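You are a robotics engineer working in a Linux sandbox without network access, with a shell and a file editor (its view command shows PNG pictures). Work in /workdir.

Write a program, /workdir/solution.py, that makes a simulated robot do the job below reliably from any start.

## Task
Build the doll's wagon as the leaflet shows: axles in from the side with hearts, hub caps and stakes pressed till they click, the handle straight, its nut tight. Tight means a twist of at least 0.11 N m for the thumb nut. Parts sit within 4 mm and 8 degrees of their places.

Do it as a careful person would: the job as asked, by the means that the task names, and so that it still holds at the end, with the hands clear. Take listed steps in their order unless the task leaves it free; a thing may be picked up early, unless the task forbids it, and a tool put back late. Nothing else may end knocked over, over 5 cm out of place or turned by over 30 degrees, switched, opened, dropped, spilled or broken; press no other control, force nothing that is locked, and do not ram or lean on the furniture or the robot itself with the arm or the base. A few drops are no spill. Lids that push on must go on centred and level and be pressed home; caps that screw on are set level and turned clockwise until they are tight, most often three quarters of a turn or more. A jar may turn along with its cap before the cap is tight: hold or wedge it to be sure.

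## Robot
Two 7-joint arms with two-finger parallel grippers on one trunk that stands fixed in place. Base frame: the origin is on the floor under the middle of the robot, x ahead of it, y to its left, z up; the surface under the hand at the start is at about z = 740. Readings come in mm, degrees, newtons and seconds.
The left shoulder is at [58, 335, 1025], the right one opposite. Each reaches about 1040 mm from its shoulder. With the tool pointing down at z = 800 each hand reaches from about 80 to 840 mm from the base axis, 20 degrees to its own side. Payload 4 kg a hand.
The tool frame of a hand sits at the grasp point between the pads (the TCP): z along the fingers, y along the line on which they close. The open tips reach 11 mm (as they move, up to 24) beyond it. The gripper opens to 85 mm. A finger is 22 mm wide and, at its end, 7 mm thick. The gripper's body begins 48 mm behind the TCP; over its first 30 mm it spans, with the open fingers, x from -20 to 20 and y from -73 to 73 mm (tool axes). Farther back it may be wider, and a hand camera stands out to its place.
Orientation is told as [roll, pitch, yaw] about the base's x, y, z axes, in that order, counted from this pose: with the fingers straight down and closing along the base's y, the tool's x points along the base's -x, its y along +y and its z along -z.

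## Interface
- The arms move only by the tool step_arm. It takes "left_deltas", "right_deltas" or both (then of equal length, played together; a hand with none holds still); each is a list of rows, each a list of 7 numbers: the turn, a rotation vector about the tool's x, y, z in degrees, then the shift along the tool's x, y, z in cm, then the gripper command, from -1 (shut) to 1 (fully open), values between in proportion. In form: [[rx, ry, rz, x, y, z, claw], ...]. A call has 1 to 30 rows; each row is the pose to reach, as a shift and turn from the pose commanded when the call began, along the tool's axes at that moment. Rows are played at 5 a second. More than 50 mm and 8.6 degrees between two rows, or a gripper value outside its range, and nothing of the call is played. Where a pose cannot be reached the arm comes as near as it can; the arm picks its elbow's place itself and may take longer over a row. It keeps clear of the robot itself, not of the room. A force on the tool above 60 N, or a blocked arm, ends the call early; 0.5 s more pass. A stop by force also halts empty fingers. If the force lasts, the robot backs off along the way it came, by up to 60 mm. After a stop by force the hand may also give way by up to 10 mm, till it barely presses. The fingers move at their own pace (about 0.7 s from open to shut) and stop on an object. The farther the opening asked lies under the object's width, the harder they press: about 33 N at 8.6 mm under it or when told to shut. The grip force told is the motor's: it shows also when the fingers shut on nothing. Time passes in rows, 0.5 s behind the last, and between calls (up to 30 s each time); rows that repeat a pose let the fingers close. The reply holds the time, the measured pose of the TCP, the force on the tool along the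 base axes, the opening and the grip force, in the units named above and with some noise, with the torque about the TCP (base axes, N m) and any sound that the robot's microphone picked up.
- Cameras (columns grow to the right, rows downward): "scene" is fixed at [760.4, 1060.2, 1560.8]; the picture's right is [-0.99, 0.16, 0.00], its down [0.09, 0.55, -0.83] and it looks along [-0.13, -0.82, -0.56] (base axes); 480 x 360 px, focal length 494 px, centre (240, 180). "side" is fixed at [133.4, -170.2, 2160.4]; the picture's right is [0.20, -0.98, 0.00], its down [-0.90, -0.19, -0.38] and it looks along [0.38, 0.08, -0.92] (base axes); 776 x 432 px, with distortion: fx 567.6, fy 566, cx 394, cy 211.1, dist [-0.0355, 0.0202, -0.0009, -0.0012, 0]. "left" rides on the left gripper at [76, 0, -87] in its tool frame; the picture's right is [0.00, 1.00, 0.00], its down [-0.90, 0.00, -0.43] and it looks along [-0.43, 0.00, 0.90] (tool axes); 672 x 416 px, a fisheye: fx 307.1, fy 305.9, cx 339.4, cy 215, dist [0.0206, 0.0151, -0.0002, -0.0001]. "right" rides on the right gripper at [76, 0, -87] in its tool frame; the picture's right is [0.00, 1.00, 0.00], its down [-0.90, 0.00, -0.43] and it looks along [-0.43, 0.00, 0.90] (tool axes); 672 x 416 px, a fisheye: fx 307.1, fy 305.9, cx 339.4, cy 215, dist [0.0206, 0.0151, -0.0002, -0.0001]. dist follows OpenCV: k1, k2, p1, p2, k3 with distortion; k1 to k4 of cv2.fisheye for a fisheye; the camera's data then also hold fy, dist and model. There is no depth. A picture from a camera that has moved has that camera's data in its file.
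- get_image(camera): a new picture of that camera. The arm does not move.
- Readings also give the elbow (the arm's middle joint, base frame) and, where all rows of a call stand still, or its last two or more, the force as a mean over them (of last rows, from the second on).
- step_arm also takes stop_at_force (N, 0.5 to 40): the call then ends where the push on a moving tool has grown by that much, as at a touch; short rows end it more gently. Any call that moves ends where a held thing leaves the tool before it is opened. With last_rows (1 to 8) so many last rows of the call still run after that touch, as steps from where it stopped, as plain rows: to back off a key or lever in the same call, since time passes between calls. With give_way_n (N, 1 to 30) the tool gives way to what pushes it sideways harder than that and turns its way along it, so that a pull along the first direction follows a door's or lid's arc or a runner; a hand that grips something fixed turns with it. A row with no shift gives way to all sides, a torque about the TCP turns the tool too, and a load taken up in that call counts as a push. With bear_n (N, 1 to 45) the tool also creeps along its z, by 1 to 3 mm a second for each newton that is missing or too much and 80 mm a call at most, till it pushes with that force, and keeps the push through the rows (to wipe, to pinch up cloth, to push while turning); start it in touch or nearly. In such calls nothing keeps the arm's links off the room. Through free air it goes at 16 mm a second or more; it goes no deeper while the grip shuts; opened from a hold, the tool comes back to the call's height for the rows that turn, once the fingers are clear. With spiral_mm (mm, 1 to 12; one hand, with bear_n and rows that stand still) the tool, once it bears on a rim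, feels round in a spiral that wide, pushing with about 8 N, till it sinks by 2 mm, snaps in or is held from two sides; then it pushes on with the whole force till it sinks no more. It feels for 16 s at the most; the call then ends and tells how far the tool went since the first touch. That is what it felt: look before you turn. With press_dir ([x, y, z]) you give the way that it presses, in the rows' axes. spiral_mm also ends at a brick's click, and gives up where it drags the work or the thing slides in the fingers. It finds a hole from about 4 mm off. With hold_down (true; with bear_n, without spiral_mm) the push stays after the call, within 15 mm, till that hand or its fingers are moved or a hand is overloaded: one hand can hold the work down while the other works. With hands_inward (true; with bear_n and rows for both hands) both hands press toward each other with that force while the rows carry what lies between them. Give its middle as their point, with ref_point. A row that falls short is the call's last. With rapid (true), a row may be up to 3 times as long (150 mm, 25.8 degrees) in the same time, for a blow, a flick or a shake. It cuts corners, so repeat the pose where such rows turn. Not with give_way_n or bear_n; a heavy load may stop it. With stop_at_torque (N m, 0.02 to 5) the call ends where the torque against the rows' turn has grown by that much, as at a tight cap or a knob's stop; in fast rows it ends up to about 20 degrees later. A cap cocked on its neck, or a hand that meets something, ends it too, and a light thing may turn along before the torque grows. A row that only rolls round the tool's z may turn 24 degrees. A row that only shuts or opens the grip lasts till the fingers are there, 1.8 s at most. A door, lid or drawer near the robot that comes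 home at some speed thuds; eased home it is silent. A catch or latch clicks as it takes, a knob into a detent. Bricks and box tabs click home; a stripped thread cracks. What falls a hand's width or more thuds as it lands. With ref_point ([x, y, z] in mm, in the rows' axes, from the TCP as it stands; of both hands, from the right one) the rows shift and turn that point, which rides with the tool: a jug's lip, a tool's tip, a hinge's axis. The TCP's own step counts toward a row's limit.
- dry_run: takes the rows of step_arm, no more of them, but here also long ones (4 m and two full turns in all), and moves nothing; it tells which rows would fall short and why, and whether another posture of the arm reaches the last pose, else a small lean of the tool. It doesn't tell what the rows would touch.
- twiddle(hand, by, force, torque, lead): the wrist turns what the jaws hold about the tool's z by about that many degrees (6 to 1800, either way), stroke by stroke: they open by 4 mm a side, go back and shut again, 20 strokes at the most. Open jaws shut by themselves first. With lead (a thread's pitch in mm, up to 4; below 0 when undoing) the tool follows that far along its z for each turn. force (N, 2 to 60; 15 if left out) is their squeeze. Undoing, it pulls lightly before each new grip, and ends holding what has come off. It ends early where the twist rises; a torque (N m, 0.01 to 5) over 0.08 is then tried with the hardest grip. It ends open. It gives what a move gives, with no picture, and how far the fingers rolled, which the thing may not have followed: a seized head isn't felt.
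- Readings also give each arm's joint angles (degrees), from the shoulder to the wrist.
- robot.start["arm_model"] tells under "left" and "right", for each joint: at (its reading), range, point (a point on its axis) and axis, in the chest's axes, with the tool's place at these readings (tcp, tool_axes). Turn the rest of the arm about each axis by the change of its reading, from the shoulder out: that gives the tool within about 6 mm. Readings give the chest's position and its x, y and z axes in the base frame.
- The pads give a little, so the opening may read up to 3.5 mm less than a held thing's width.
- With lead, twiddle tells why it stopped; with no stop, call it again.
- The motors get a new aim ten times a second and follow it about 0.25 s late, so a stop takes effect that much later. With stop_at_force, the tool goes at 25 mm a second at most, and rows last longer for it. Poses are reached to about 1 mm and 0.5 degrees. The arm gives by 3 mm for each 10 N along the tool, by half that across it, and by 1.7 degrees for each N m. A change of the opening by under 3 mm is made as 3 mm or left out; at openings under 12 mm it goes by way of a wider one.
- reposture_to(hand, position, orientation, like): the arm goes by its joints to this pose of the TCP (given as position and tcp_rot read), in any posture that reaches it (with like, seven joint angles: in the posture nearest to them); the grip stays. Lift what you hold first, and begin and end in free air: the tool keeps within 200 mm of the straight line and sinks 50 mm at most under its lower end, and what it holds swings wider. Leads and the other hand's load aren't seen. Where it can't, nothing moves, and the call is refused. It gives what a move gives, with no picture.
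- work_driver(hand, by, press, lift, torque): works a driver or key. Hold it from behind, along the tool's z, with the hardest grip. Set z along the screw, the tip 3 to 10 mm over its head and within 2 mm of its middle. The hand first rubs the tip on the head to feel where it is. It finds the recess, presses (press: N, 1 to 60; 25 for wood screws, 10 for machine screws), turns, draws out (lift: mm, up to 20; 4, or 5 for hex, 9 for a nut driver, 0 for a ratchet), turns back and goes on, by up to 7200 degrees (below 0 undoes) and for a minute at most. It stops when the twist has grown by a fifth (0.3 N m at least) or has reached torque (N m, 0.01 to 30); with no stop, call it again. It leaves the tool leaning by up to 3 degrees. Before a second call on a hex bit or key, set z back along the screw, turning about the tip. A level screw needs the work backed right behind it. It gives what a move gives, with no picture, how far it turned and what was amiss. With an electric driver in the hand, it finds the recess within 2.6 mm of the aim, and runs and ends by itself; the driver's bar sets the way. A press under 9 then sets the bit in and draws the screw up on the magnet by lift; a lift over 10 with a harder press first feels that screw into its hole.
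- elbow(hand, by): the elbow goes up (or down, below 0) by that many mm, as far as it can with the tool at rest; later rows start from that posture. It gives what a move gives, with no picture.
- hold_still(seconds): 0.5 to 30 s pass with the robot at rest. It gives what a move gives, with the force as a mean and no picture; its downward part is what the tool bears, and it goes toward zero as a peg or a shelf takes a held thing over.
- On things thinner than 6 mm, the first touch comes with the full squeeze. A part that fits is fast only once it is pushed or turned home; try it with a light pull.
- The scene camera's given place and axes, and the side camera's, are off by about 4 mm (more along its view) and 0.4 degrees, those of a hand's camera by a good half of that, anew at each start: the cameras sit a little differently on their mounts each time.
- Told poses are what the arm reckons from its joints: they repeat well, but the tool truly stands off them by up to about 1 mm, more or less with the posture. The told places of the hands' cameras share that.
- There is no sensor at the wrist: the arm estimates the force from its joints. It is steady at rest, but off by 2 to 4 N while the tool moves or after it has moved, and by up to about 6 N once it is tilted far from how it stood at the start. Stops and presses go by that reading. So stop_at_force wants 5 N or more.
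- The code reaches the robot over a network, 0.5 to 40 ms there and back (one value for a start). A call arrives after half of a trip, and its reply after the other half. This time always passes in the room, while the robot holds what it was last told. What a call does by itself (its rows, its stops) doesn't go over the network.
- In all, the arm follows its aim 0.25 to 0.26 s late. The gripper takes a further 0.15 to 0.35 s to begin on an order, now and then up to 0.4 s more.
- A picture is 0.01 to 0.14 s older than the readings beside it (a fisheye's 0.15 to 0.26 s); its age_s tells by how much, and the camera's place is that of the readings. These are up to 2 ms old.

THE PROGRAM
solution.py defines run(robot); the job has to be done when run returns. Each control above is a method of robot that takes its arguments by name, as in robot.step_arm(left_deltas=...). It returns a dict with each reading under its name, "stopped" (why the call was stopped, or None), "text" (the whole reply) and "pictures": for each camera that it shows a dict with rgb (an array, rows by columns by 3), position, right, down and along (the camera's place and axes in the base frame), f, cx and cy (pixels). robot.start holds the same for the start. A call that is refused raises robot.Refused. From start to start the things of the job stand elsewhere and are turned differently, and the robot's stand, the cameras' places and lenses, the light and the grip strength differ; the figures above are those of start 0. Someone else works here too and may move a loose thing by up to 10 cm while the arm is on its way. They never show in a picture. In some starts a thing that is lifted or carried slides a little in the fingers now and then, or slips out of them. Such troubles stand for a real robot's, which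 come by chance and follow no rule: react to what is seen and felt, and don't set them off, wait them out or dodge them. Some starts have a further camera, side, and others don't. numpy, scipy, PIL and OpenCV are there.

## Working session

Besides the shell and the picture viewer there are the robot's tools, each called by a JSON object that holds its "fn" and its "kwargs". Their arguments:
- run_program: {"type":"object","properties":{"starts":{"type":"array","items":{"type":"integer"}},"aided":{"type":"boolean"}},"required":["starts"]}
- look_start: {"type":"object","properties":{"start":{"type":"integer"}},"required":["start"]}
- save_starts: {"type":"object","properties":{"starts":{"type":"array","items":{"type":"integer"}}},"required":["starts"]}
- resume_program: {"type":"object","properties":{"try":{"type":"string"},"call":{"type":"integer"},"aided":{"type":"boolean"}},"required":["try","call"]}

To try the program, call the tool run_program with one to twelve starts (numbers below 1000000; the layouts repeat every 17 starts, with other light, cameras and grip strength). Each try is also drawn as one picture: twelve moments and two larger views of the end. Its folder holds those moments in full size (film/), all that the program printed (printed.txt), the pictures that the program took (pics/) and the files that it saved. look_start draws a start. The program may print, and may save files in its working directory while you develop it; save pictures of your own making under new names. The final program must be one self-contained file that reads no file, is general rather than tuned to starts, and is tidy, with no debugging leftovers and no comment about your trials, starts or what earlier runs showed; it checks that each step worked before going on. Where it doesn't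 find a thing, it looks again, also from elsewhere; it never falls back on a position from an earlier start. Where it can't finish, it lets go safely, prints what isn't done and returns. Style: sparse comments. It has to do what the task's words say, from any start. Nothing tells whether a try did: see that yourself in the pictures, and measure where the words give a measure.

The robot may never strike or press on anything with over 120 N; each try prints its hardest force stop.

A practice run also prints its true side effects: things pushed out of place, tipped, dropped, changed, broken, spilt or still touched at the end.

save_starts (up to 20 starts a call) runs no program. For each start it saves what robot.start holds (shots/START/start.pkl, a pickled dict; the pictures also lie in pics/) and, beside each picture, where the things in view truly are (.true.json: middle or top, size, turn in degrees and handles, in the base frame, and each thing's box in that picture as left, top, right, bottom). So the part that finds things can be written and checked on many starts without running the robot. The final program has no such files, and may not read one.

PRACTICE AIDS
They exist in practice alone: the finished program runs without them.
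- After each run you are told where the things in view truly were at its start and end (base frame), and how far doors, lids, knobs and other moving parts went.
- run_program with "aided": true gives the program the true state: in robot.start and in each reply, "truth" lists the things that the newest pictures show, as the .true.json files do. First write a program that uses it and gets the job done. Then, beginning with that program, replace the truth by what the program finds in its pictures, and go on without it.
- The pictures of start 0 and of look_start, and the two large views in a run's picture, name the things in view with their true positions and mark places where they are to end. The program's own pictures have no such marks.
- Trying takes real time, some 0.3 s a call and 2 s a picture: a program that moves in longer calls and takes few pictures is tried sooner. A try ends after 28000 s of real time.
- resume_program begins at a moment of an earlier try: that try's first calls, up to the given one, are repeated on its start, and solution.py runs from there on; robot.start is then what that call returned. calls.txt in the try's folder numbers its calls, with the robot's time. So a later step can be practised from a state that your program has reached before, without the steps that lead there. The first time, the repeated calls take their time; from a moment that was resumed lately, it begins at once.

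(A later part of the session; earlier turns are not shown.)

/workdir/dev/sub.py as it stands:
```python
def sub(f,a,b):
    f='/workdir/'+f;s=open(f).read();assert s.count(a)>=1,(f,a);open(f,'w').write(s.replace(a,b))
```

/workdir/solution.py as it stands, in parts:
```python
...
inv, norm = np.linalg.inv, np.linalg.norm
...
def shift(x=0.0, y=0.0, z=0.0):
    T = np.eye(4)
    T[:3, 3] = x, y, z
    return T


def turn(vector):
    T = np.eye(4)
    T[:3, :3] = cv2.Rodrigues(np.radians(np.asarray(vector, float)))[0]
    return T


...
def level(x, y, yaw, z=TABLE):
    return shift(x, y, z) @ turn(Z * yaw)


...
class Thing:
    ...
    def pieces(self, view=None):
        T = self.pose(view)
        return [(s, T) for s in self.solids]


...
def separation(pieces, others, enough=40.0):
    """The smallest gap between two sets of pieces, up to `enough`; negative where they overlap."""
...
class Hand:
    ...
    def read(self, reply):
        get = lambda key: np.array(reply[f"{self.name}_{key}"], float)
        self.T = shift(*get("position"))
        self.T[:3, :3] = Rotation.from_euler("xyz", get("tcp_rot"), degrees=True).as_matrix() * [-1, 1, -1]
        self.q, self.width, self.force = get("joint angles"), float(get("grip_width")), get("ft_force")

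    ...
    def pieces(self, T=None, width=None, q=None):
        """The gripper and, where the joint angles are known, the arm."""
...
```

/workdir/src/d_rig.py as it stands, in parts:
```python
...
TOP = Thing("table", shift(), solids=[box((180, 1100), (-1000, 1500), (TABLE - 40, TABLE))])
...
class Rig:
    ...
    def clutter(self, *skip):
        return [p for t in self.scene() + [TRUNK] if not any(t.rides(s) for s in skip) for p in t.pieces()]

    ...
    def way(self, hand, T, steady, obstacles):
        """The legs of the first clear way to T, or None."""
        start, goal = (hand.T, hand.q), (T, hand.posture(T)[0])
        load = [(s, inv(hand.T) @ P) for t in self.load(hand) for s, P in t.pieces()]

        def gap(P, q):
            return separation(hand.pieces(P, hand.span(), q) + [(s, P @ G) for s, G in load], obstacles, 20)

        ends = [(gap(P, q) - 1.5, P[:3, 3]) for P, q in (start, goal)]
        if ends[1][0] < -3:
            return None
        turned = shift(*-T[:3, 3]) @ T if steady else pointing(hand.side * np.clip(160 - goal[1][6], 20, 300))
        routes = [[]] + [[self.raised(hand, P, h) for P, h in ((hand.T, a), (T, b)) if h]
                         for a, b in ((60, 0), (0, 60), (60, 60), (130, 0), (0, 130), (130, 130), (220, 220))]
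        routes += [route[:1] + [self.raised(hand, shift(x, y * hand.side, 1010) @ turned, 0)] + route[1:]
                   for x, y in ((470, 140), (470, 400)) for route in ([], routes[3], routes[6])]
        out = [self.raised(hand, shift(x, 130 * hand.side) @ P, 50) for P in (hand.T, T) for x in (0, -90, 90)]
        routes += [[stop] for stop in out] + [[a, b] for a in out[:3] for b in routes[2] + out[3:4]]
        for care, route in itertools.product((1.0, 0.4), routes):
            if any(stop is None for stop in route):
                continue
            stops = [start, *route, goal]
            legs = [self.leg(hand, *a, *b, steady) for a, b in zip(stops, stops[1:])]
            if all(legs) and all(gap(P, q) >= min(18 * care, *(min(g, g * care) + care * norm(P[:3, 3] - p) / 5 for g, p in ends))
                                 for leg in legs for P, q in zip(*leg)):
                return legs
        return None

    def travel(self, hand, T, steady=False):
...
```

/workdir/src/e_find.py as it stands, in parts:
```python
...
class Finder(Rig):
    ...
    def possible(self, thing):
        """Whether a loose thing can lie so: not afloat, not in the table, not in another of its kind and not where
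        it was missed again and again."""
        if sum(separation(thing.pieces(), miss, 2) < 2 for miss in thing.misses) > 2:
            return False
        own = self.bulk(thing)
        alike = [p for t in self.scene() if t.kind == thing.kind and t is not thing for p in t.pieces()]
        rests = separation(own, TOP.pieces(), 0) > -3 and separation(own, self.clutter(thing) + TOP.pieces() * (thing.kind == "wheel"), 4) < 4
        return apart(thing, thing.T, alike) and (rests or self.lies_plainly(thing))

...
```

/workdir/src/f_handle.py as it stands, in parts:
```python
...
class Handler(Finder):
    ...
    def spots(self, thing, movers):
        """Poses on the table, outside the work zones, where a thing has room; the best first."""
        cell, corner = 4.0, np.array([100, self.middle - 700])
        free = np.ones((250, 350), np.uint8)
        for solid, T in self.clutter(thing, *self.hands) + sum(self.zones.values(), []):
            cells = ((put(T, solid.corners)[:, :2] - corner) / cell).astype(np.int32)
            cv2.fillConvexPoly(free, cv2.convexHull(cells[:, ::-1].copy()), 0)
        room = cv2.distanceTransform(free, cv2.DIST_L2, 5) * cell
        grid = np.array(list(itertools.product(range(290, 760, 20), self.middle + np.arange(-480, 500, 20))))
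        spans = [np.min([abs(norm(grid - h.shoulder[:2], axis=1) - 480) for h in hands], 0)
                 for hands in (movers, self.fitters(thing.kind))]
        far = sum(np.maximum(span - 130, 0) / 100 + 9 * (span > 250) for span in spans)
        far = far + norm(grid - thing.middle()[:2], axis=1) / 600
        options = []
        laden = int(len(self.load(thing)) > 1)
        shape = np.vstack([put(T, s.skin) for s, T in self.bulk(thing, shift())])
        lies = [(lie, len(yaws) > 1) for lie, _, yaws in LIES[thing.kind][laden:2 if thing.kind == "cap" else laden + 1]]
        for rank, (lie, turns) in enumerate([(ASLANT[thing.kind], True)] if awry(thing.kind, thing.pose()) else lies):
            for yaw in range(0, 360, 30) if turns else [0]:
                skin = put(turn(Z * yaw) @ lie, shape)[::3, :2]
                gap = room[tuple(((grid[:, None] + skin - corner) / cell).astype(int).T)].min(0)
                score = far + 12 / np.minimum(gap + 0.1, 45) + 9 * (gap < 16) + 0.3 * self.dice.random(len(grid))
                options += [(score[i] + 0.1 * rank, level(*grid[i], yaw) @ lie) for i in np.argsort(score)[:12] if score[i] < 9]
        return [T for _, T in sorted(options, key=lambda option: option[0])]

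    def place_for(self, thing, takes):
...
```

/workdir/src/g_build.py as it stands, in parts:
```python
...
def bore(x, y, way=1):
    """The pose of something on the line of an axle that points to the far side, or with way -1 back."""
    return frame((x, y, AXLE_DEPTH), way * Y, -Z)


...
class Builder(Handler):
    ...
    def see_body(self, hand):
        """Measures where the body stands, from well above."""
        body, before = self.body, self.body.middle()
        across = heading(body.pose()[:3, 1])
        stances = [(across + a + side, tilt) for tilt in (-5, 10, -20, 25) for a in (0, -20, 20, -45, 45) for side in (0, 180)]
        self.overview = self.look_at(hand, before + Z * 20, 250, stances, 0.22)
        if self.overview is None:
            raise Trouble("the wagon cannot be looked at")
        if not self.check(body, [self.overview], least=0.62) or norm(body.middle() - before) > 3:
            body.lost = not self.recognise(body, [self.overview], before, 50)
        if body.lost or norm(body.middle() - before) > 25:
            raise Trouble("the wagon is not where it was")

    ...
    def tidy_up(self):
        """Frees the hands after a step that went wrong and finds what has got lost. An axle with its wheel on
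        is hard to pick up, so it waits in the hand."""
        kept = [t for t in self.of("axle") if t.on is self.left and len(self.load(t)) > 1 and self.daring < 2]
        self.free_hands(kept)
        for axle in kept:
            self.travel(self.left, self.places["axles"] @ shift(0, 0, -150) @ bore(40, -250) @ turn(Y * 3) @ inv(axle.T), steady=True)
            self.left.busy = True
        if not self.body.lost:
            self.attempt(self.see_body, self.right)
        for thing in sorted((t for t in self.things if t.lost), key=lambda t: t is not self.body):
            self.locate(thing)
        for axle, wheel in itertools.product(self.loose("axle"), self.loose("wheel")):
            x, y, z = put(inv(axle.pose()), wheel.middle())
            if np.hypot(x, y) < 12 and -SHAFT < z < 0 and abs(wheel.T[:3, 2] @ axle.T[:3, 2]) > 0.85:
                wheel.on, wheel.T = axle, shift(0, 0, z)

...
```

```bash
cd /workdir && cat src/b_vision.py | sed -n 1,352p
```

```text
class Thing:
    """A part or fixture. Its pose T counts from what it is on: the room, a hand or another thing."""

    def __init__(self, kind, T, on=None, solids=None):
        self.kind, self.T, self.on = kind, T, on
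        self.solids = solids or SHAPES[kind]
        corners = np.vstack([s.corners for s in self.solids])
        self.centre = (corners.min(0) + corners.max(0)) / 2
        self.lost = self.propped = False
        self.misses = []

    def base(self, view=None):
        return np.eye(4) if self.on is None else self.on.pose(view)

    def pose(self, view=None):
        return self.base(view) @ self.T

    def middle(self):
        return put(self.pose(), self.centre)

    def move_to(self, on):
        T = self.pose()
        self.on = on
        self.T = inv(self.base()) @ T

    def rides(self, other):
        return self is other or self.on is other or isinstance(self.on, Thing) and self.on.rides(other)

    def pieces(self, view=None):
        T = self.pose(view)
        return [(s, T) for s in self.solids]


def first_hit(origin, rays, pieces):
    """For each ray the index of the nearest piece it meets (-1 for none) and the distance."""
    who, depth = np.full(len(rays), -1), np.full(len(rays), np.inf)
    for i, (solid, T) in enumerate(pieces):
        start = (origin - T[:3, 3]) @ T[:3, :3]
        local = rays @ T[:3, :3]
        to = solid.centre - start
        near = np.flatnonzero(to @ to - (local @ to) ** 2 < solid.radius ** 2)
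        if len(near):
            slope = local[near] @ solid.planes[:, :3].T + 1e-12
            t = -(solid.planes[:, :3] @ start + solid.planes[:, 3]) / slope
            enter, leave = np.where(slope < 0, t, -np.inf).max(1), np.where(slope > 0, t, np.inf).min(1)
            hit = (enter < leave) & (enter > 0) & (enter < depth[near])
            who[near[hit]], depth[near[hit]] = i, enter[hit]
    return who, depth


def separation(pieces, others, enough=40.0):
    """The smallest gap between two sets of pieces, up to `enough`; negative where they overlap."""
    pieces, others = ([p for p in group if not p[0].paint] for group in (pieces, others))
    if not pieces or not others:
        return enough
    centres = np.array([put(T, s.centre) for s, T in pieces])
    radii = np.array([s.radius for s, _ in pieces])
    for b, B in others:
        back = inv(B)
        bound = b.distance(put(back, centres)) - radii
        for i in np.argsort(bound):
            if bound[i] >= enough:
                break
            a, A = pieces[i]
            enough = min(enough, b.distance(put(back @ A, a.skin)).min())
            if b.radius < 200:
                enough = min(enough, a.distance(put(inv(A) @ B, b.skin)).min())
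    return enough


# ---------------------------------------------------------------- seeing

def ramp(x, low, high):
    return np.clip((x - low) / (high - low), 0, 1)


def sample(image, uv):
    uv = uv.astype(np.float32)
    return cv2.remap(image, uv[..., 0], uv[..., 1], cv2.INTER_LINEAR, borderMode=cv2.BORDER_REPLICATE)


class View:
    """A hand camera's picture, balanced so that the table is a neutral 1."""

    def __init__(self, hand, picture, hands):
        self.hand = hand
        self.tools = {h: h.T for h in hands}
        self.arms = [piece for h in hands for piece in h.pieces()]
        self.focal = np.array([picture["f"], picture["fy"]])
        self.centre = np.array([picture["cx"], picture["cy"]])
        self.bend = np.r_[np.asarray(picture["dist"])[3::-1], 1]
        rgb = np.asarray(picture["rgb"], np.float32)
        self.size = np.array(rgb.shape[1::-1])
        few = cv2.blur(rgb, (5, 5))[::4, ::4].reshape(-1, 3) + 1
        few = few[few.sum(1) > np.percentile(few.sum(1), 50)]
        tint = few / few.mean(1, keepdims=True)
        if hand.tint is None:
            hand.tint = np.median(tint, 0)
        plain = norm(tint - hand.tint, axis=1) < 0.1
        white = np.median(few[plain], 0) if plain.sum() > 300 else hand.tint * np.median(few.mean(1))
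        self.rgb = (rgb / white).astype(np.float32)
        self.maps, self.wobble = {}, np.eye(4)

    def pose(self):
        return self.tools[self.hand] @ self.hand.mount @ self.wobble

    def lens(self, points):
        r = norm(points[..., :2], axis=-1, keepdims=True) + 1e-9
        t = np.arctan2(r, points[..., 2:])
        return points[..., :2] / r * t * np.polyval(self.bend, np.minimum(t * t, 2)) * self.focal + self.centre

    def project(self, points):
        return self.lens(put(inv(self.pose()), points))

    def rays(self, uv):
        xy = (uv - self.centre) / self.focal
        t = r = norm(xy, axis=-1, keepdims=True) + 1e-9
        for _ in range(6):
            t = r / np.polyval(self.bend, t * t)
        return np.concatenate([xy / r * np.sin(t), np.cos(t)], -1) @ self.pose()[:3, :3].T

    def holds(self, uv, margin=4):
        inside = ((uv > margin) & (uv < self.size - 1 - margin)).all(-1)
        return inside & (norm(uv - self.centre, axis=-1) < 0.48 * self.size[0])

    def likeness(self, colour):
        if colour not in self.maps:
            soft = cv2.GaussianBlur(self.rgb, (0, 0), 0.7) + 0.04
            r, g, b = np.log(soft).transpose(2, 0, 1)
            value = soft.max(2)
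            red = ramp(r - g - 0.5 * (g - b), 0.45, 0.95)
            warm = (g - b - 0.3 * np.maximum(r - g, 0)) * (1 - red)
            if colour == "hole":
                image = -np.log(value) / 0.7
            elif colour in ("light", "ivory"):
                image = b / (0.5 if colour == "light" else 0.25)
            elif colour == "dot":
                image = ramp(value / cv2.morphologyEx(value, cv2.MORPH_CLOSE, np.ones((25, 25))), 0.8, 0.35)
            elif colour == "white":
                around = cv2.medianBlur(np.clip(value * 150, 0, 255).astype(np.uint8), 81) / np.float32(150)
                image = ramp(soft.min(2) / (around + 0.01), 0.85, 1.12)
            else:
                image = {"red": red, "blue": ramp(b - r, 0.25, 0.8), "wood": ramp(warm, 0.08, 0.28),
                         "pale": ramp(warm, 0.05, 0.2) * ramp(warm, 0.55, 0.35) * ramp(value, 0.4, 0.8),
                         "brown": ramp(warm, 0.25, 0.45) * ramp(r - g, 0.12, 0.25),
                         "brass": ramp(warm, 0.35, 0.75), "yellow": ramp(2 * g - b - r, 0.35, 0.8),
                         "black": ramp(value, 0.55, 0.3) * ramp(warm, 0.35, 0.15) * (1 - red),
                         }.get(colour, 0 * red)
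            self.maps[colour] = image.astype(np.float32)
        return self.maps[colour]

    def covered(self, pieces):
        """The mask of the pixels that these pieces fill."""
        mask = np.zeros(self.size[::-1], np.uint8)
        for solid, T in (p for p in pieces if p[0].colour):
            points = put(inv(self.pose()) @ T, solid.skin)
            uv = self.lens(points[unit(points)[:, 2] > 0.2])
            if len(uv) > 2:
                cv2.fillConvexPoly(mask, cv2.convexHull(uv.astype(np.int32)), 1)
        return cv2.dilate(mask, np.ones((7, 7)))

    def outline(self, solid, T):
        """Points round the solid's silhouette, their pixels and the outward normals."""
        seen = inv(self.pose()) @ T
        corners = put(seen, solid.corners)
        flat = corners @ frame((0, 0, 0), put(seen, solid.centre), X + 0.01 * Y)[:3, :3]
        flat = flat[:, :2] / np.maximum(flat[:, 2:], 1)
        ring = cv2.convexHull(flat.astype(np.float32) * 1000, returnPoints=False)[:, 0]
        ring = np.r_[ring, ring[0]]
        run = np.r_[0, np.cumsum(norm(np.diff(unit(corners[ring]), axis=0), axis=1))] * self.focal[0]
        count = int(np.clip(run[-1] / 3, 12, 160))
        at = (np.arange(count) + 0.5) * run[-1] / count
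        points, ahead = (np.stack([np.interp(at + d, run, c) for c in solid.corners[ring].T], 1) for d in (0, 0.2))
        uv = self.lens(put(seen, points))
        along = unit(self.lens(put(seen, ahead)) - uv)
        return put(T, points), uv, np.stack([along[:, 1], -along[:, 0]], 1)

    def edges(self, thing, others, reach):
        """Where the picture has the outline of a thing, with the stakes and rails on it: points (its own frame),
        normals, matched offsets, found flags and weights."""
        origin = self.pose()[:3, 3]
        group = [thing] + [t for t in others if t.on is thing and t.kind in ("stake", "long rail", "short rail")]
        own = [p for t in group for p in t.pieces(self)]
        pieces = own + [p for p in sum((t.pieces(self) for t in others if t not in group), self.arms) if p[0].colour]
        rings = [self.outline(*p) for p in own]
        index = np.concatenate([np.full(len(r[0]), i) for i, r in enumerate(rings)])
        points, uv, out = (np.vstack(part) for part in zip(*rings))
        probes = self.rays(np.vstack([uv - 0.8 * out, uv + 2.5 * out]))
        who, depth = (a.reshape(2, -1) for a in first_hit(origin, probes, pieces))
        colours = np.array([s.colour for s, _ in pieces] + ["table"])
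        inner, outer = colours[index], colours[who[1]]
        behind = colours[len(own):][first_hit(origin, self.rays(uv - 2.5 * out), pieces[len(own):])[0]]
        paint, bold = np.array([s.paint for s, _ in own])[index], np.isin(outer, ("red", "blue", "yellow", "black"))
        keep = (who[0] == index) & (depth[1] > norm(points - origin, axis=1) - 3) & self.holds(uv)
        keep &= (inner != outer) & (inner != "steel") & ((inner != "white") | bold)
        keep &= (inner != "black") | (outer != "finger")
        # An edge that a known thing of the same colour accounts for is no evidence.
        keep &= np.where(paint, (who[1] >= 0) & (who[1] < len(own)), inner != behind)
        points, uv, out, paint, bold, inner, outer = (a[keep] for a in (points, uv, out, paint, bold, inner, outer))
        points = put(inv(thing.pose(self)), points)
        if not len(points):
            return points, out, np.zeros(0), paint, np.zeros(0)

        t = np.arange(-reach - 1.5, reach + 1.6, 0.5)
        line = uv[:, None] + t[:, None] * out[:, None]
        profile = np.zeros(line.shape[:2])
        inner = np.where(np.isin(inner, ("pale", "wood")) & (outer == "brown"), "light", inner)
        for colour in set(inner) - {"white"}:
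            profile[inner == colour] = sample(self.likeness(colour), line[inner == colour])
        for colour in set(outer[bold]):
            some = (outer == colour) & (inner != "hole") & (inner != "ivory")
            if some.any():
                profile[some] = (profile[some] - sample(self.likeness(colour), line[some])) * 0.6
        step = profile[:, :-6] - profile[:, 6:]
        step = np.minimum(np.where((inner == "ivory")[:, None], abs(step), step), 1.5)
        best = (step * (1 - 0.4 * (t[3:-3] / reach) ** 2)).argmax(1)
        offset = t[3:-3][best]
        found = step[np.arange(len(best)), best] > 0.3
        for _ in range(2):
            rgb = sample(self.rgb, uv[:, None] + (offset[:, None] + np.linspace(-2, 2, 9))[..., None] * out[:, None])
            span = rgb[:, :1] - rgb[:, -1:]
            share = np.clip(((rgb - rgb[:, -1:]) * span).sum(2) / ((span * span).sum(2) + 1e-6), 0, 1)
            offset = offset + np.clip((share.sum(1) - 4.5) * 0.5, -0.8, 0.8)
        return points, out, (uv * out).sum(1) + offset, found, 1.0 + 2 * paint


# How far a fit may move something along and about its x, y and z.
FLAT, STILL = (15, 15, 0, 0, 0, 10), (0.7, 0.7, 0, 0, 0, 0.4)
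FREE = (10, 10, 10, 15, 15, 15)
SNUG, SLID = (0.8, 0.5, 0.8, 0.6, 0.8, 0.6), (6, 0.5, 6, 0.6, 10, 0.6)
WOBBLE, MOUNTING = (0.5, 0.5, 0.7, 0.12, 0.12, 0.12), (3, 3, 4, 0.5, 0.5, 0.5)


def fit(gives, views, others, reach=8, tune=False):
    """Moves things, each as far as its give allows, till their outlines match the views. Each picture may be a
    little off and each outline a little fat or thin; with `tune` the camera's mount moves too.
    Returns for each thing the outline points that matched and those in view."""
    things, pairs = list(gives), list(itertools.product(range(len(gives)), range(len(views))))
    sigma = np.r_[np.ravel([*gives.values(), *[WOBBLE] * len(views), np.multiply(MOUNTING, tune)]), [0.4] * len(pairs)]
    stiffness, total, fat = (sigma + 1e-6) ** -2, np.zeros(len(sigma)), len(sigma) - len(pairs)
    for width in (reach, max(reach / 2, 3), 3, 2):
        marks = [views[j].edges(things[i], others, width) for i, j in pairs]
        for tolerance in (0.7 * width, 0.45 * width, 0.3 * width):
            H, g, tally = np.diag(stiffness), -total * stiffness, np.zeros((len(things), 2))
            for k, ((i, j), (points, out, target, found, sharp)) in enumerate(zip(pairs, marks)):
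                thing, view = things[i], views[j]
                to_camera = inv(view.pose()) @ thing.base(view)
                placed = put(thing.T, points)
                seen = put(to_camera, placed)
                now = (view.lens(seen) * out).sum(1)
                slope = np.stack([(view.lens(seen + 0.1 * e) * out).sum(1) - now for e in np.eye(3)], 1) / 0.1
                pull = slope @ to_camera[:3, :3]
                camera = np.hstack([-slope, -np.radians(np.cross(seen, slope))])
                J = np.column_stack([pull, np.radians(np.cross(placed - put(thing.T, thing.centre), pull)),
                                     camera, camera, np.ones(len(now))])
                error = target - now - total[fat + k]
                weight = found * sharp / (1 + (error / tolerance) ** 2) ** 2 / 2
                slots = np.r_[6 * i + np.arange(6), 6 * (len(things) + j) + np.arange(6), fat - 6:fat, fat + k]
                H[np.ix_(slots, slots)] += J.T @ (J * weight[:, None])
                g[slots] += J.T @ (weight * error)
                tally[i] += sharp @ (found & (abs(error) < 1.3)), sharp.sum()
            step = np.linalg.solve(H, g)
            total += step
            *moves, mount = step[:fat].reshape(-1, 6)
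            for thing, d in zip(things, moves):
                thing.T = shift(*d[:3]) @ about(put(thing.T, thing.centre), turn(d[3:])) @ thing.T
            for view, d in zip(views, moves[len(things):]):
                view.wobble = view.wobble @ shift(*d[:3]) @ turn(d[3:])
            if tune:
                views[0].hand.mount = views[0].hand.mount @ shift(*mount[:3]) @ turn(mount[3:])
    for view in views:
        view.wobble = np.eye(4)
    return tally


STANDING, OVER, ON_EDGE = turn(Y * 90), turn(X * 180), shift(0, 5, 11) @ turn(X * 90)
WHEEL_SLOTS = [shift(x, y, 34) @ STANDING for x in (-28, 28) for y in (-40, 40)]
AXLE_SLOTS = [shift(86.5, y, 21) @ STANDING for y in (-22, 22)]
DECK = 69.7

# The ways each kind lies: its pose over a spot of the table, its colours with their heights, the turns to try.
# An axle's second way is with a wheel on it; the last way of a wheel or an axle is in its holder.
LIES = {
    "body": [(OVER, {"red": 10, "wood": 50}, range(0, 360, 4)),
             (shift(0, 0, DECK), {"red": DECK, "wood": 40}, range(0, 360, 4))],
    "rack": [(shift(), {"brown": 16, "black": 52}, range(0, 180, 4))],
    "cradle": [(shift(), {"brown": 12, "pale": 23}, range(0, 360, 3))],
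    "block": [(shift(), {"brown": 18, "dot": 20}, range(0, 180, 3))],
    "long rail": [(shift(), {"white": 10, "dot": 10}, np.arange(0, 180, 1.5)),
                  (ON_EDGE, {"white": 17}, np.arange(0, 180, 1.5))],
    "short rail": [(shift(), {"blue": 7}, range(0, 180, 4)), (ON_EDGE, {"blue": 15}, range(0, 180, 4))],
    "handle": [(shift(-45), {"red": 6}, range(0, 360, 5))],
    "nut": [(shift(), {"brass": 9}, [0]), (shift(-7, 0, 12) @ STANDING, {"brass": 16}, range(0, 180, 20))],
    "cap": [(OVER, {"blue": 8}, [0]), (shift(6.5, 0, 8.8) @ STANDING, {"blue": 11}, range(0, 360, 30)),
            (shift(5.1, 0, 12.8) @ turn(Y * 52), {"blue": 11}, (0, 180)), (shift(0, 0, 13), {"blue": 8}, [0])],
    "stake": [(shift(23.8, 0, 10.8) @ turn(Y * 82), {"wood": 9}, range(0, 360, 12))],
    "wheel": [(shift(0, 0, 7), {"yellow": 14, "black": 12}, [0])]
             + [(shift(0, 0, z) @ STANDING, {"black": z + 18}, range(0, 180, 10)) for z in (28, 34)],
    "axle": [(shift(81.5, 0, z) @ turn(Y * slope), {"pale": height}, range(0, 360, 2))
             for z, slope, height in ((2.9, 92.3, 8), (44, 77, 28), (21, 90, 23))],
}
CONTENTS = {"rack": [("wheel", T) for T in WHEEL_SLOTS], "cradle": [("axle", T) for T in AXLE_SLOTS]}
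CELL = 2.0


def from_above(views, colour, height, corner, shape, blockers):
    """A map of the colour's likeness at that height over the table, merged from the views."""
    grid = np.dstack([*(np.indices(shape) * CELL + np.reshape(corner, (2, 1, 1))), np.full(shape, TABLE + height)])
    total, weights = np.zeros(shape), np.full(shape, 1e-4)
    for view in views:
        uv = view.project(grid)
        away = view.pose()[:3, 3] - grid
        far = norm(away, axis=2)
        hidden = view.covered(view.arms + [(s, T) for t in blockers for s, T in t.pieces(view)
                                           if put(T, s.corners)[:, 2].max() > TABLE + height + 3])
        weight = view.holds(uv) * (sample(hidden, uv) == 0) * (away[..., 2] / far) ** 3 * (300 / far) ** 2
        total += weight * sample(view.likeness(colour), uv)
        weights += weight
    return (total / weights).astype(np.float32)


def stencil(pieces, colour, yaw):
    """Positive where the pieces show the colour from above, negative round that."""
    half = int(max(norm(put(T, s.corners)[:, :2], axis=1).max() for s, T in pieces) / CELL) + 7
    mask = np.zeros((2 * half + 1,) * 2, np.uint8)
    for solid, T in sorted(pieces, key=lambda p: put(p[1], p[0].corners)[:, 2].max()):
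        xy = put(turn(Z * yaw) @ T, solid.corners)[:, 1::-1] / CELL + half
        shows = solid.colour == {"dot": "hole"}.get(colour, colour)
        cv2.fillConvexPoly(mask, cv2.convexHull((xy * 16).astype(np.int32)), int(shows), shift=4)
    inner = cv2.erode(mask, np.ones((3, 3))) + 0.3 * mask
    ring = cv2.dilate(mask, cv2.getStructuringElement(cv2.MORPH_ELLIPSE, (9, 9))) - mask
    return (inner / inner.sum() - ring / ring.sum()).astype(np.float32)


def search(pieces, colours, yaws, views, low, high, blockers, floor):
    """The best matches of pieces that lie on a floor between two corners, as (score, level pose)."""
    pad = len(stencil(pieces, next(iter(colours)), 0)) // 2
    corner = np.asarray(low, float) - pad * CELL
    shape = tuple((np.subtract(high, low) / CELL).astype(int) + 2 * pad + 1)
    maps = {c: from_above(views, c, floor + h, corner, shape, blockers) for c, h in colours.items()}
    best, best_yaw = np.zeros(np.subtract(shape, 2 * pad)), np.zeros(np.subtract(shape, 2 * pad))
    for yaw in yaws:
        parts = [np.maximum(cv2.matchTemplate(maps[c], stencil(pieces, c, yaw), cv2.TM_CCORR), 0) for c in colours]
        score = np.prod(parts, 0) ** (1 / len(parts))
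        best_yaw[score > best] = yaw
        best = np.maximum(best, score)
    for _ in range(25):
        i, j = np.unravel_index(best.argmax(), best.shape)
        yield best[i, j], level(low[0] + i * CELL, low[1] + j * CELL, best_yaw[i, j], TABLE + floor)
        cv2.circle(best, (int(j), int(i)), 9, 0, -1)
```

```bash
cd /workdir && sed -n '823p;1012p;1414p;1674p;2156p' solution.py && python3 - <<'E'
exec(open('dev/sub.py').read())
sub('src/e_find.py','''        rests = separation(own, TOP.pieces(), 0) > -3 and separation(own, self.clutter(thing) + TOP.pieces() * (thing.kind == "wheel"), 4) < 4
''','''        props = self.clutter(thing) + TOP.pieces() * (thing.kind == "wheel")
        rests = separation(own, TOP.pieces(), 0) > -3 and separation(own, props, 4) < 4
''')
sub('src/d_rig.py','''            if all(legs) and all(gap(P, q) >= min(18 * care, *(min(g, g * care) + care * norm(P[:3, 3] - p) / 5 for g, p in ends))
                                 for leg in legs for P, q in zip(*leg)):
''','''            if all(legs) and all(gap(P, q) >= margin(P, care) for leg in legs for P, q in zip(*leg)):
''')
sub('src/d_rig.py','''        ends = [(gap(P, q) - 1.5, P[:3, 3]) for P, q in (start, goal)]
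''','''        def margin(P, care):
            return min(18 * care, *(min(g, g * care) + care * norm(P[:3, 3] - p) / 5 for g, p in ends))

        ends = [(gap(P, q) - 1.5, P[:3, 3]) for P, q in (start, goal)]
''')
sub('src/f_handle.py','''                options += [(score[i] + 0.1 * rank, level(*grid[i], yaw) @ lie) for i in np.argsort(score)[:12] if score[i] < 9]
''','''                options += [(score[i] + 0.1 * rank, level(*grid[i], yaw) @ lie)
                            for i in np.argsort(score)[:12] if score[i] < 9]
''')
sub('src/g_build.py','''        stances = [(across + a + side, tilt) for tilt in (-5, 10, -20, 25) for a in (0, -20, 20, -45, 45) for side in (0, 180)]
''','''        stances = [(across + a + side, tilt)
                   for tilt in (-5, 10, -20, 25) for a in (0, -20, 20, -45, 45) for side in (0, 180)]
''')
sub('src/g_build.py','''            self.travel(self.left, self.places["axles"] @ shift(0, 0, -150) @ bore(40, -250) @ turn(Y * 3) @ inv(axle.T), steady=True)
''','''            aside = self.places["axles"] @ shift(0, 0, -150) @ bore(40, -250) @ turn(Y * 3)
            self.travel(self.left, aside @ inv(axle.T), steady=True)
''')
E
time W=200 ./mk 0 3 | tail -12; ./build.sh
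```

```text
            if all(legs) and all(gap(P, q) >= min(18 * care, *(min(g, g * care) + care * norm(P[:3, 3] - p) / 5 for g, p in ends))
        rests = separation(own, TOP.pieces(), 0) > -3 and separation(own, self.clutter(thing) + TOP.pieces() * (thing.kind == "wheel"), 4) < 4
                options += [(score[i] + 0.1 * rank, level(*grid[i], yaw) @ lie) for i in np.argsort(score)[:12] if score[i] < 9]
        stances = [(across + a + side, tilt) for tilt in (-5, 10, -20, 25) for a in (0, -20, 20, -45, 45) for side in (0, 180)]
            self.travel(self.left, self.places["axles"] @ shift(0, 0, -150) @ bore(40, -250) @ turn(Y * 3) @ inv(axle.T), steady=True)
{'axles': (490, -110, 0), 'wheels': (490, -150, 180), 'upright': (480, -160, 80)}
last check: HIT right wheel -5 ['attempt2192', 'inspect2118'] [0, 1] [417. -79. 804.]
last check: HIT right wheel -5 ['attempt2192', 'inspect2118'] [0, 1] [ 396. -201.  804.]
0 left 0 relays 6 sim 1867 cpu 42
{'axles': (490, -150, 10), 'wheels': (490, -130, 180), 'upright': (500, -140, 80)}
last check: HIT right wheel -5 ['attempt2192', 'inspect2118'] [0, 1] [437. -59. 804.]
last check: HIT right wheel -5 ['attempt2192', 'inspect2118'] [0, 1] [ 416. -181.  804.]
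3 left 0 relays 4 sim 1966 cpu 31
2209 solution.py
real	0m42.622s
user	1m13.942s
sys	0m0.155s
```

{"fn": "run_program", "kwargs": {"starts": [2077,2078,2079,2080,2081,2082,2083,2084]}}

```text
start 2077: the program ran to its end; ended at 2899 s after 1566 calls; force stops 0; side effects: none; picture: runs/065_start2077/film.png
truly, at the start (base frame, mm): doll wagon body middle [605.0, 49.0, 768.0], turned 90.0 degrees; wagon axle middle [700.0, 371.0, 761.0], turned -175.0 degrees; wagon wheel middle [501.0, 398.0, 774.0], turned -103.0 degrees; wagon wheel middle [484.0, 320.0, 774.0], turned -103.0 degrees; wagon axle middle [744.0, 375.0, 761.0], turned -175.0 degrees; wagon wheel middle [556.0, 386.0, 774.0], turned -103.0 degrees; wagon wheel middle [538.0, 308.0, 774.0], turned -103.0 degrees; long side rail middle [540.0, -224.0, 745.0], turned 8.0 degrees; short end rail middle [651.0, -372.0, 745.0], turned -147.0 degrees; long side rail middle [554.0, -300.0, 745.0], turned 178.0 degrees; short end rail middle [706.0, -192.0, 745.0], turned 61.0 degrees; wagon handle middle [416.0, 49.0, 744.0], turned 28.0 degrees; hub cap middle [689.0, 163.0, 746.0], turned -18.0 degrees; hub cap middle [506.0, 198.0, 746.0], turned -82.0 degrees; corner stake middle [691.0, 228.0, 748.0], turned -6.0 degrees; corner stake middle [438.0, 179.0, 748.0], turned 131.0 degrees
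truly, at the end (base frame, mm): doll wagon body middle [513.0, -92.0, 782.0], turned 80.0 degrees; wagon axle middle [519.0, -67.0, 767.0], turned 80.0 degrees; wagon wheel middle [578.0, -77.0, 768.0], turned -100.0 degrees; wagon wheel middle [559.0, -198.0, 768.0], turned -99.0 degrees; wagon axle middle [499.0, -188.0, 767.0], turned 81.0 degrees; wagon wheel middle [455.0, -55.0, 768.0], turned -100.0 degrees; wagon wheel middle [434.0, -177.0, 768.0], turned -100.0 degrees; long side rail middle [465.0, -120.0, 827.0], turned 80.0 degrees; short end rail middle [521.0, -42.0, 837.0], turned -9.0 degrees; long side rail middle [548.0, -134.0, 827.0], turned 80.0 degrees; short end rail middle [493.0, -213.0, 837.0], turned 171.0 degrees; wagon handle middle [539.0, 55.0, 784.0], turned 80.0 degrees; hub cap middle [421.0, -175.0, 767.0], turned 81.0 degrees; hub cap middle [441.0, -53.0, 767.0], turned -100.0 degrees; corner stake middle [480.0, -34.0, 826.0], turned 95.0 degrees; corner stake middle [451.0, -206.0, 826.0], turned 49.0 degrees
front axle: the fingers met something at the body
rear axle: something slipped from the left hand
rear right stake: something slipped from the left hand
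rear right stake: something slipped from the left hand
The wagon is built.

start 2078: the program ran to its end; ended at 2680 s after 1356 calls; force stops 0; side effects: none; picture: runs/065_start2078/film.png
truly, at the start (base frame, mm): doll wagon body middle [598.0, -77.0, 768.0], turned 90.0 degrees; wagon axle middle [729.0, 286.0, 761.0], turned 166.0 degrees; wagon wheel middle [466.0, 310.0, 774.0], turned -66.0 degrees; wagon wheel middle [499.0, 237.0, 774.0], turned -66.0 degrees; wagon axle middle [772.0, 275.0, 761.0], turned 166.0 degrees; wagon wheel middle [517.0, 333.0, 774.0], turned -66.0 degrees; wagon wheel middle [550.0, 260.0, 774.0], turned -66.0 degrees; long side rail middle [578.0, -317.0, 745.0], turned 9.0 degrees; short end rail middle [797.0, -365.0, 745.0], turned -82.0 degrees; long side rail middle [591.0, -526.0, 745.0], turned 29.0 degrees; short end rail middle [738.0, -322.0, 745.0], turned -97.0 degrees; wagon handle middle [439.0, -148.0, 744.0], turned 125.0 degrees; hub cap middle [588.0, 122.0, 746.0], turned -61.0 degrees; hub cap middle [436.0, 75.0, 746.0], turned -166.0 degrees; corner stake middle [752.0, 130.0, 748.0], turned 15.0 degrees; corner stake middle [467.0, -144.0, 752.0], turned -4.0 degrees
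truly, at the end (base frame, mm): doll wagon body middle [491.0, -110.0, 782.0], turned 79.0 degrees; wagon axle middle [498.0, -86.0, 767.0], turned 79.0 degrees; wagon wheel middle [410.0, -195.0, 768.0], turned 79.0 degrees; wagon wheel middle [534.0, -219.0, 768.0], turned 79.0 degrees; wagon axle middle [475.0, -208.0, 767.0], turned -101.0 degrees; wagon wheel middle [434.0, -73.0, 768.0], turned 79.0 degrees; wagon wheel middle [557.0, -97.0, 768.0], turned 79.0 degrees; long side rail middle [443.0, -137.0, 827.0], turned 79.0 degrees; short end rail middle [501.0, -61.0, 837.0], turned -11.0 degrees; long side rail middle [524.0, -154.0, 827.0], turned 79.0 degrees; short end rail middle [467.0, -230.0, 837.0], turned -11.0 degrees; wagon handle middle [518.0, 34.0, 784.0], turned 80.0 degrees; hub cap middle [397.0, -192.0, 767.0], turned -101.0 degrees; hub cap middle [421.0, -71.0, 767.0], turned 79.0 degrees; corner stake middle [542.0, -68.0, 826.0], turned -42.0 degrees; corner stake middle [509.0, -239.0, 826.0], turned 95.0 degrees
right rail: something slipped from the right hand
The wagon is built.

start 2079: the program ran to its end; ended at 3190 s after 1609 calls; force stops 0; side effects: none; picture: runs/065_start2079/film.png
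truly, at the start (base frame, mm): doll wagon body middle [605.0, -51.0, 768.0], turned 90.0 degrees; wagon axle middle [750.0, 267.0, 761.0], turned -179.0 degrees; wagon wheel middle [487.0, 293.0, 774.0], turned -84.0 degrees; wagon wheel middle [495.0, 213.0, 774.0], turned -84.0 degrees; wagon axle middle [794.0, 268.0, 761.0], turned -179.0 degrees; wagon wheel middle [543.0, 299.0, 774.0], turned -84.0 degrees; wagon wheel middle [550.0, 219.0, 774.0], turned -84.0 degrees; long side rail middle [602.0, -350.0, 745.0], turned -3.0 degrees; short end rail middle [467.0, -173.0, 745.0], turned -138.0 degrees; long side rail middle [608.0, -462.0, 745.0], turned -148.0 degrees; short end rail middle [809.0, -360.0, 745.0], turned 2.0 degrees; wagon handle middle [656.0, -233.0, 744.0], turned -4.0 degrees; hub cap middle [342.0, 69.0, 746.0], turned 155.0 degrees; hub cap middle [612.0, 120.0, 746.0], turned -139.0 degrees; corner stake middle [491.0, 85.0, 748.0], turned -146.0 degrees; corner stake middle [506.0, -283.0, 748.0], turned 35.0 degrees
truly, at the end (base frame, mm): doll wagon body middle [510.0, -78.0, 782.0], turned 80.0 degrees; wagon axle middle [516.0, -52.0, 767.0], turned 80.0 degrees; wagon wheel middle [430.0, -163.0, 768.0], turned -101.0 degrees; wagon wheel middle [576.0, -63.0, 768.0], turned -101.0 degrees; wagon axle middle [495.0, -174.0, 767.0], turned -100.0 degrees; wagon wheel middle [555.0, -184.0, 768.0], turned 80.0 degrees; wagon wheel middle [451.0, -41.0, 768.0], turned -100.0 degrees; long side rail middle [464.0, -105.0, 827.0], turned -100.0 degrees; short end rail middle [488.0, -198.0, 837.0], turned 169.0 degrees; long side rail middle [545.0, -121.0, 827.0], turned -100.0 degrees; short end rail middle [520.0, -28.0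, 837.0], turned 170.0 degrees; wagon handle middle [537.0, 68.0, 784.0], turned 79.0 degrees; hub cap middle [417.0, -161.0, 767.0], turned -100.0 degrees; hub cap middle [438.0, -38.0, 767.0], turned -100.0 degrees; corner stake middle [478.0, -20.0, 826.0], turned 66.0 degrees; corner stake middle [560.0, -35.0, 826.0], turned -54.0 degrees
front axle: the body is not where it was
front axle: something slipped from the left hand
front axle: no clear way
rear axle: the wheel is not on the axle
rear hub cap: something slipped from the left hand
handle: something slipped from the left hand
thumb nut: something slipped from the right hand
The wagon is built.

start 2080: the program ran to its end; ended at 2573 s after 1275 calls; force stops 0; side effects: none; picture: runs/065_start2080/film.png
truly, at the start (base frame, mm): doll wagon body middle [617.0, -167.0, 768.0], turned 91.0 degrees; wagon axle middle [694.0, 229.0, 761.0], turned 157.0 degrees; wagon wheel middle [538.0, 240.0, 774.0], turned -96.0 degrees; wagon wheel middle [529.0, 160.0, 774.0], turned -96.0 degrees; wagon axle middle [734.0, 212.0, 761.0], turned 157.0 degrees; wagon wheel middle [593.0, 234.0, 774.0], turned -96.0 degrees; wagon wheel middle [585.0, 155.0, 774.0], turned -96.0 degrees; long side rail middle [430.0, -368.0, 745.0], turned -12.0 degrees; short end rail middle [733.0, -552.0, 745.0], turned -117.0 degrees; long side rail middle [446.0, -506.0, 745.0], turned 143.0 degrees; short end rail middle [766.0, -437.0, 745.0], turned -164.0 degrees; wagon handle middle [466.0, -62.0, 744.0], turned 99.0 degrees; hub cap middle [662.0, 18.0, 746.0], turned -62.0 degrees; hub cap middle [803.0, 171.0, 746.0], turned -102.0 degrees; corner stake middle [595.0, 5.0, 748.0], turned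 146.0 degrees; corner stake middle [551.0, -402.0, 748.0], turned 18.0 degrees
truly, at the end (base frame, mm): doll wagon body middle [491.0, -115.0, 782.0], turned 80.0 degrees; wagon axle middle [497.0, -90.0, 767.0], turned 80.0 degrees; wagon wheel middle [557.0, -101.0, 768.0], turned -100.0 degrees; wagon wheel middle [412.0, -200.0, 768.0], turned -102.0 degrees; wagon axle middle [476.0, -212.0, 767.0], turned 80.0 degrees; wagon wheel middle [535.0, -224.0, 768.0], turned -101.0 degrees; wagon wheel middle [434.0, -77.0, 768.0], turned -101.0 degrees; long side rail middle [526.0, -159.0, 827.0], turned -100.0 degrees; short end rail middle [501.0, -65.0, 837.0], turned 170.0 degrees; long side rail middle [443.0, -143.0, 827.0], turned -100.0 degrees; short end rail middle [469.0, -236.0, 837.0], turned -10.0 degrees; wagon handle middle [517.0, 30.0, 784.0], turned 80.0 degrees; hub cap middle [419.0, -75.0, 767.0], turned 79.0 degrees; hub cap middle [398.0, -197.0, 767.0], turned 80.0 degrees; corner stake middle [428.0, -228.0, 826.0], turned 49.0 degrees; corner stake middle [541.0, -72.0, 826.0], turned -115.0 degrees
front axle: the body is not where it was
The wagon is built.

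start 2081: the program ran to its end; ended at 2686 s after 1293 calls; force stops 0; side effects: none; picture: runs/065_start2081/film.png
truly, at the start (base frame, mm): doll wagon body middle [615.0, -187.0, 768.0], turned 84.0 degrees; wagon axle middle [617.0, 181.0, 761.0], turned 151.0 degrees; wagon wheel middle [440.0, 129.0, 774.0], turned -116.0 degrees; wagon wheel middle [404.0, 57.0, 774.0], turned -116.0 degrees; wagon axle middle [655.0, 159.0, 761.0], turned 151.0 degrees; wagon wheel middle [490.0, 104.0, 774.0], turned -116.0 degrees; wagon wheel middle [455.0, 33.0, 774.0], turned -116.0 degrees; long side rail middle [608.0, -408.0, 745.0], turned -9.0 degrees; short end rail middle [746.0, -374.0, 745.0], turned -95.0 degrees; long side rail middle [662.0, -603.0, 745.0], turned 105.0 degrees; short end rail middle [855.0, -483.0, 745.0], turned 36.0 degrees; wagon handle middle [406.0, -194.0, 744.0], turned -73.0 degrees; hub cap middle [517.0, -113.0, 746.0], turned -39.0 degrees; hub cap middle [737.0, 255.0, 746.0], turned 3.0 degrees; corner stake middle [702.0, -1.0, 748.0], turned -15.0 degrees; corner stake middle [497.0, -258.0, 748.0], turned -80.0 degrees
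truly, at the end (base frame, mm): doll wagon body middle [497.0, -136.0, 782.0], turned 71.0 degrees; wagon axle middle [467.0, -230.0, 767.0], turned -109.0 degrees; wagon wheel middle [446.0, -92.0, 768.0], turned -109.0 degrees; wagon wheel middle [525.0, -250.0, 768.0], turned 71.0 degrees; wagon axle middle [508.0, -113.0, 767.0], turned 71.0 degrees; wagon wheel middle [405.0, -208.0, 768.0], turned -110.0 degrees; wagon wheel middle [564.0, -133.0, 768.0], turned 71.0 degrees; long side rail middle [524.0, -184.0, 827.0], turned -109.0 degrees; short end rail middle [458.0, -252.0, 837.0], turned -19.0 degrees; long side rail middle [447.0, -156.0, 827.0], turned 71.0 degrees; short end rail middle [515.0, -88.0, 837.0], turned -20.0 degrees; wagon handle middle [546.0, 3.0, 784.0], turned 71.0 degrees; hub cap middle [392.0, -204.0, 767.0], turned 71.0 degrees; hub cap middle [433.0, -87.0, 767.0], turned 71.0 degrees; corner stake middle [474.0, -74.0, 826.0], turned -35.0 degrees; corner stake middle [417.0, -239.0, 826.0], turned -93.0 degrees
front axle: the fingers met something at the body
second front wheel: the wheel is not where it was
The wagon is built.

start 2082: the program ran to its end; ended at 2515 s after 1254 calls; force stops 0; side effects: none; picture: runs/065_start2082/film.png
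truly, at the start (base frame, mm): doll wagon body middle [619.0, -58.0, 768.0], turned 90.0 degrees; wagon axle middle [674.0, 248.0, 761.0], turned -180.0 degrees; wagon wheel middle [515.0, 249.0, 774.0], turned -69.0 degrees; wagon wheel middle [544.0, 174.0, 774.0], turned -69.0 degrees; wagon axle middle [718.0, 248.0, 761.0], turned -180.0 degrees; wagon wheel middle [567.0, 269.0, 774.0], turned -69.0 degrees; wagon wheel middle [596.0, 194.0, 774.0], turned -69.0 degrees; long side rail middle [568.0, -344.0, 745.0], turned -4.0 degrees; short end rail middle [808.0, -457.0, 745.0], turned 53.0 degrees; long side rail middle [560.0, -390.0, 745.0], turned 1.0 degrees; short end rail middle [567.0, -463.0, 745.0], turned -24.0 degrees; wagon handle middle [397.0, -133.0, 744.0], turned 21.0 degrees; hub cap middle [755.0, 349.0, 746.0], turned 111.0 degrees; hub cap middle [724.0, 101.0, 746.0], turned -13.0 degrees; corner stake middle [482.0, 95.0, 748.0], turned 139.0 degrees; corner stake middle [698.0, -220.0, 748.0], turned 151.0 degrees
truly, at the end (base frame, mm): doll wagon body middle [503.0, -115.0, 782.0], turned 70.0 degrees; wagon axle middle [471.0, -207.0, 767.0], turned 71.0 degrees; wagon wheel middle [409.0, -186.0, 768.0], turned -111.0 degrees; wagon wheel middle [452.0, -69.0, 768.0], turned -110.0 degrees; wagon axle middle [513.0, -92.0, 767.0], turned 70.0 degrees; wagon wheel middle [570.0, -113.0, 768.0], turned 69.0 degrees; wagon wheel middle [529.0, -228.0, 768.0], turned 70.0 degrees; long side rail middle [530.0, -163.0, 827.0], turned -110.0 degrees; short end rail middle [521.0, -67.0, 837.0], turned 159.0 degrees; long side rail middle [452.0, -133.0, 827.0], turned 70.0 degrees; short end rail middle [460.0, -230.0, 837.0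], turned 159.0 degrees; wagon handle middle [554.0, 23.0, 784.0], turned 70.0 degrees; hub cap middle [439.0, -64.0, 767.0], turned -110.0 degrees; hub cap middle [396.0, -181.0, 767.0], turned -109.0 degrees; corner stake middle [500.0, -245.0, 826.0], turned -50.0 degrees; corner stake middle [421.0, -216.0, 826.0], turned 56.0 degrees
front axle: the fingers missed the body
The wagon is built.

start 2083: the program ran to its end; ended at 2550 s after 1266 calls; force stops 0; side effects: none; picture: runs/065_start2083/film.png
truly, at the start (base frame, mm): doll wagon body middle [587.0, -76.0, 768.0], turned 89.0 degrees; wagon axle middle [673.0, 170.0, 761.0], turned -176.0 degrees; wagon wheel middle [549.0, 201.0, 774.0], turned -95.0 degrees; wagon wheel middle [542.0, 122.0, 774.0], turned -95.0 degrees; wagon axle middle [717.0, 174.0, 761.0], turned -176.0 degrees; wagon wheel middle [605.0, 197.0, 774.0], turned -95.0 degrees; wagon wheel middle [598.0, 117.0, 774.0], turned -95.0 degrees; long side rail middle [566.0, -486.0, 745.0], turned 3.0 degrees; short end rail middle [751.0, -363.0, 745.0], turned -87.0 degrees; long side rail middle [595.0, -442.0, 745.0], turned 0.0 degrees; short end rail middle [873.0, -391.0, 745.0], turned 86.0 degrees; wagon handle middle [677.0, -310.0, 744.0], turned -81.0 degrees; hub cap middle [420.0, 129.0, 746.0], turned -39.0 degrees; hub cap middle [862.0, 179.0, 746.0], turned -38.0 degrees; corner stake middle [690.0, -165.0, 748.0], turned 90.0 degrees; corner stake middle [908.0, -387.0, 748.0], turned 80.0 degrees
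truly, at the end (base frame, mm): doll wagon body middle [472.0, -128.0, 782.0], turned 80.0 degrees; wagon axle middle [455.0, -225.0, 767.0], turned -100.0 degrees; wagon wheel middle [392.0, -213.0, 768.0], turned -101.0 degrees; wagon wheel middle [537.0, -113.0, 768.0], turned -100.0 degrees; wagon axle middle [478.0, -102.0, 767.0], turned 80.0 degrees; wagon wheel middle [414.0, -90.0, 768.0], turned -101.0 degrees; wagon wheel middle [517.0, -236.0, 768.0], turned -100.0 degrees; long side rail middle [507.0, -170.0, 827.0], turned -100.0 degrees; short end rail middle [451.0, -248.0, 837.0], turned -10.0 degrees; long side rail middle [424.0, -156.0, 827.0], turned 79.0 degrees; short end rail middle [481.0, -77.0, 837.0], turned -10.0 degrees; wagon handle middle [498.0, 17.0, 784.0], turned 80.0 degrees; hub cap middle [400.0, -88.0, 767.0], turned 80.0 degrees; hub cap middle [378.0, -211.0, 767.0], turned 80.0 degrees; corner stake middle [409.0, -242.0, 826.0], turned -42.0 degrees; corner stake middle [491.0, -256.0, 826.0], turned -55.0 degrees
front right stake: the stake is not where it was
The wagon is built.

start 2084: the program ran to its end; ended at 2644 s after 1334 calls; force stops 0; side effects: none; picture: runs/065_start2084/film.png
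truly, at the start (base frame, mm): doll wagon body middle [616.0, -53.0, 768.0], turned 91.0 degrees; wagon axle middle [656.0, 201.0, 761.0], turned 165.0 degrees; wagon wheel middle [526.0, 277.0, 774.0], turned -89.0 degrees; wagon wheel middle [528.0, 197.0, 774.0], turned -89.0 degrees; wagon axle middle [698.0, 190.0, 761.0], turned 165.0 degrees; wagon wheel middle [582.0, 278.0, 774.0], turned -89.0 degrees; wagon wheel middle [584.0, 198.0, 774.0], turned -89.0 degrees; long side rail middle [567.0, -395.0, 745.0], turned 1.0 degrees; short end rail middle [839.0, -437.0, 745.0], turned -21.0 degrees; long side rail middle [442.0, -483.0, 745.0], turned 9.0 degrees; short end rail middle [647.0, -525.0, 745.0], turned -124.0 degrees; wagon handle middle [456.0, -235.0, 744.0], turned -154.0 degrees; hub cap middle [807.0, 164.0, 746.0], turned 170.0 degrees; hub cap middle [443.0, 203.0, 746.0], turned -60.0 degrees; corner stake middle [549.0, -340.0, 748.0], turned -141.0 degrees; corner stake middle [462.0, -8.0, 748.0], turned -136.0 degrees
truly, at the end (base frame, mm): doll wagon body middle [514.0, -132.0, 782.0], turned 79.0 degrees; wagon axle middle [520.0, -108.0, 767.0], turned 79.0 degrees; wagon wheel middle [579.0, -119.0, 768.0], turned -101.0 degrees; wagon wheel middle [433.0, -216.0, 768.0], turned -101.0 degrees; wagon axle middle [498.0, -229.0, 767.0], turned -101.0 degrees; wagon wheel middle [558.0, -240.0, 768.0], turned -100.0 degrees; wagon wheel middle [457.0, -96.0, 768.0], turned -101.0 degrees; long side rail middle [547.0, -175.0, 827.0], turned 79.0 degrees; short end rail middle [524.0, -82.0, 837.0], turned 169.0 degrees; long side rail middle [467.0, -159.0, 827.0], turned 79.0 degrees; short end rail middle [491.0, -252.0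, 837.0], turned -10.0 degrees; wagon handle middle [542.0, 12.0, 784.0], turned 79.0 degrees; hub cap middle [420.0, -214.0, 767.0], turned -101.0 degrees; hub cap middle [443.0, -93.0, 767.0], turned -101.0 degrees; corner stake middle [564.0, -90.0, 826.0], turned -56.0 degrees; corner stake middle [450.0, -245.0, 826.0], turned 78.0 degrees
front right stake: the stake is not where it was
front right stake: the stake is not where it was
front right stake: the fingers missed the stake
The wagon is built.
```

```bash
cd /workdir && cp solution.py /tmp/final_v1.py && ls runs/065_start2077 && ls runs/065_start2077/film | head -20 && ls runs/065_start2077/pics | wc -l && ls dev
```

```text
calls.txt
film
film.png
pics
printed.txt
solution.py
00_0s.png
01_71s.png
02_125s.png
03_283s.png
04_443s.png
05_754s.png
06_930s.png
07_1274s.png
08_1568s.png
09_2138s.png
10_2502s.png
11_2899s.png
308
ba.py
base0.py
cal.pkl
cal2.pkl
drops.py
feat.py
fing.py
m2.py
m3.py
maps.py
meas.py
mock.py
off.py
s_ins.py
sub.py
t1.py
t2.py
t3.py
t4.py
t5.py
t6.py
t7.py
t8.py
t9.py
t_axle.py
t_axle.sh
t_cover.py
t_elbow.py
t_lies.py
t_play.py
things0.pkl
things4.pkl
things9.pkl
wrap.py
x1.py
x2.py
x3.py
x4.py
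x5.py
xlib.py
y1.py
y2.py
y3.py
y4.py
y5.py
y6.py
```

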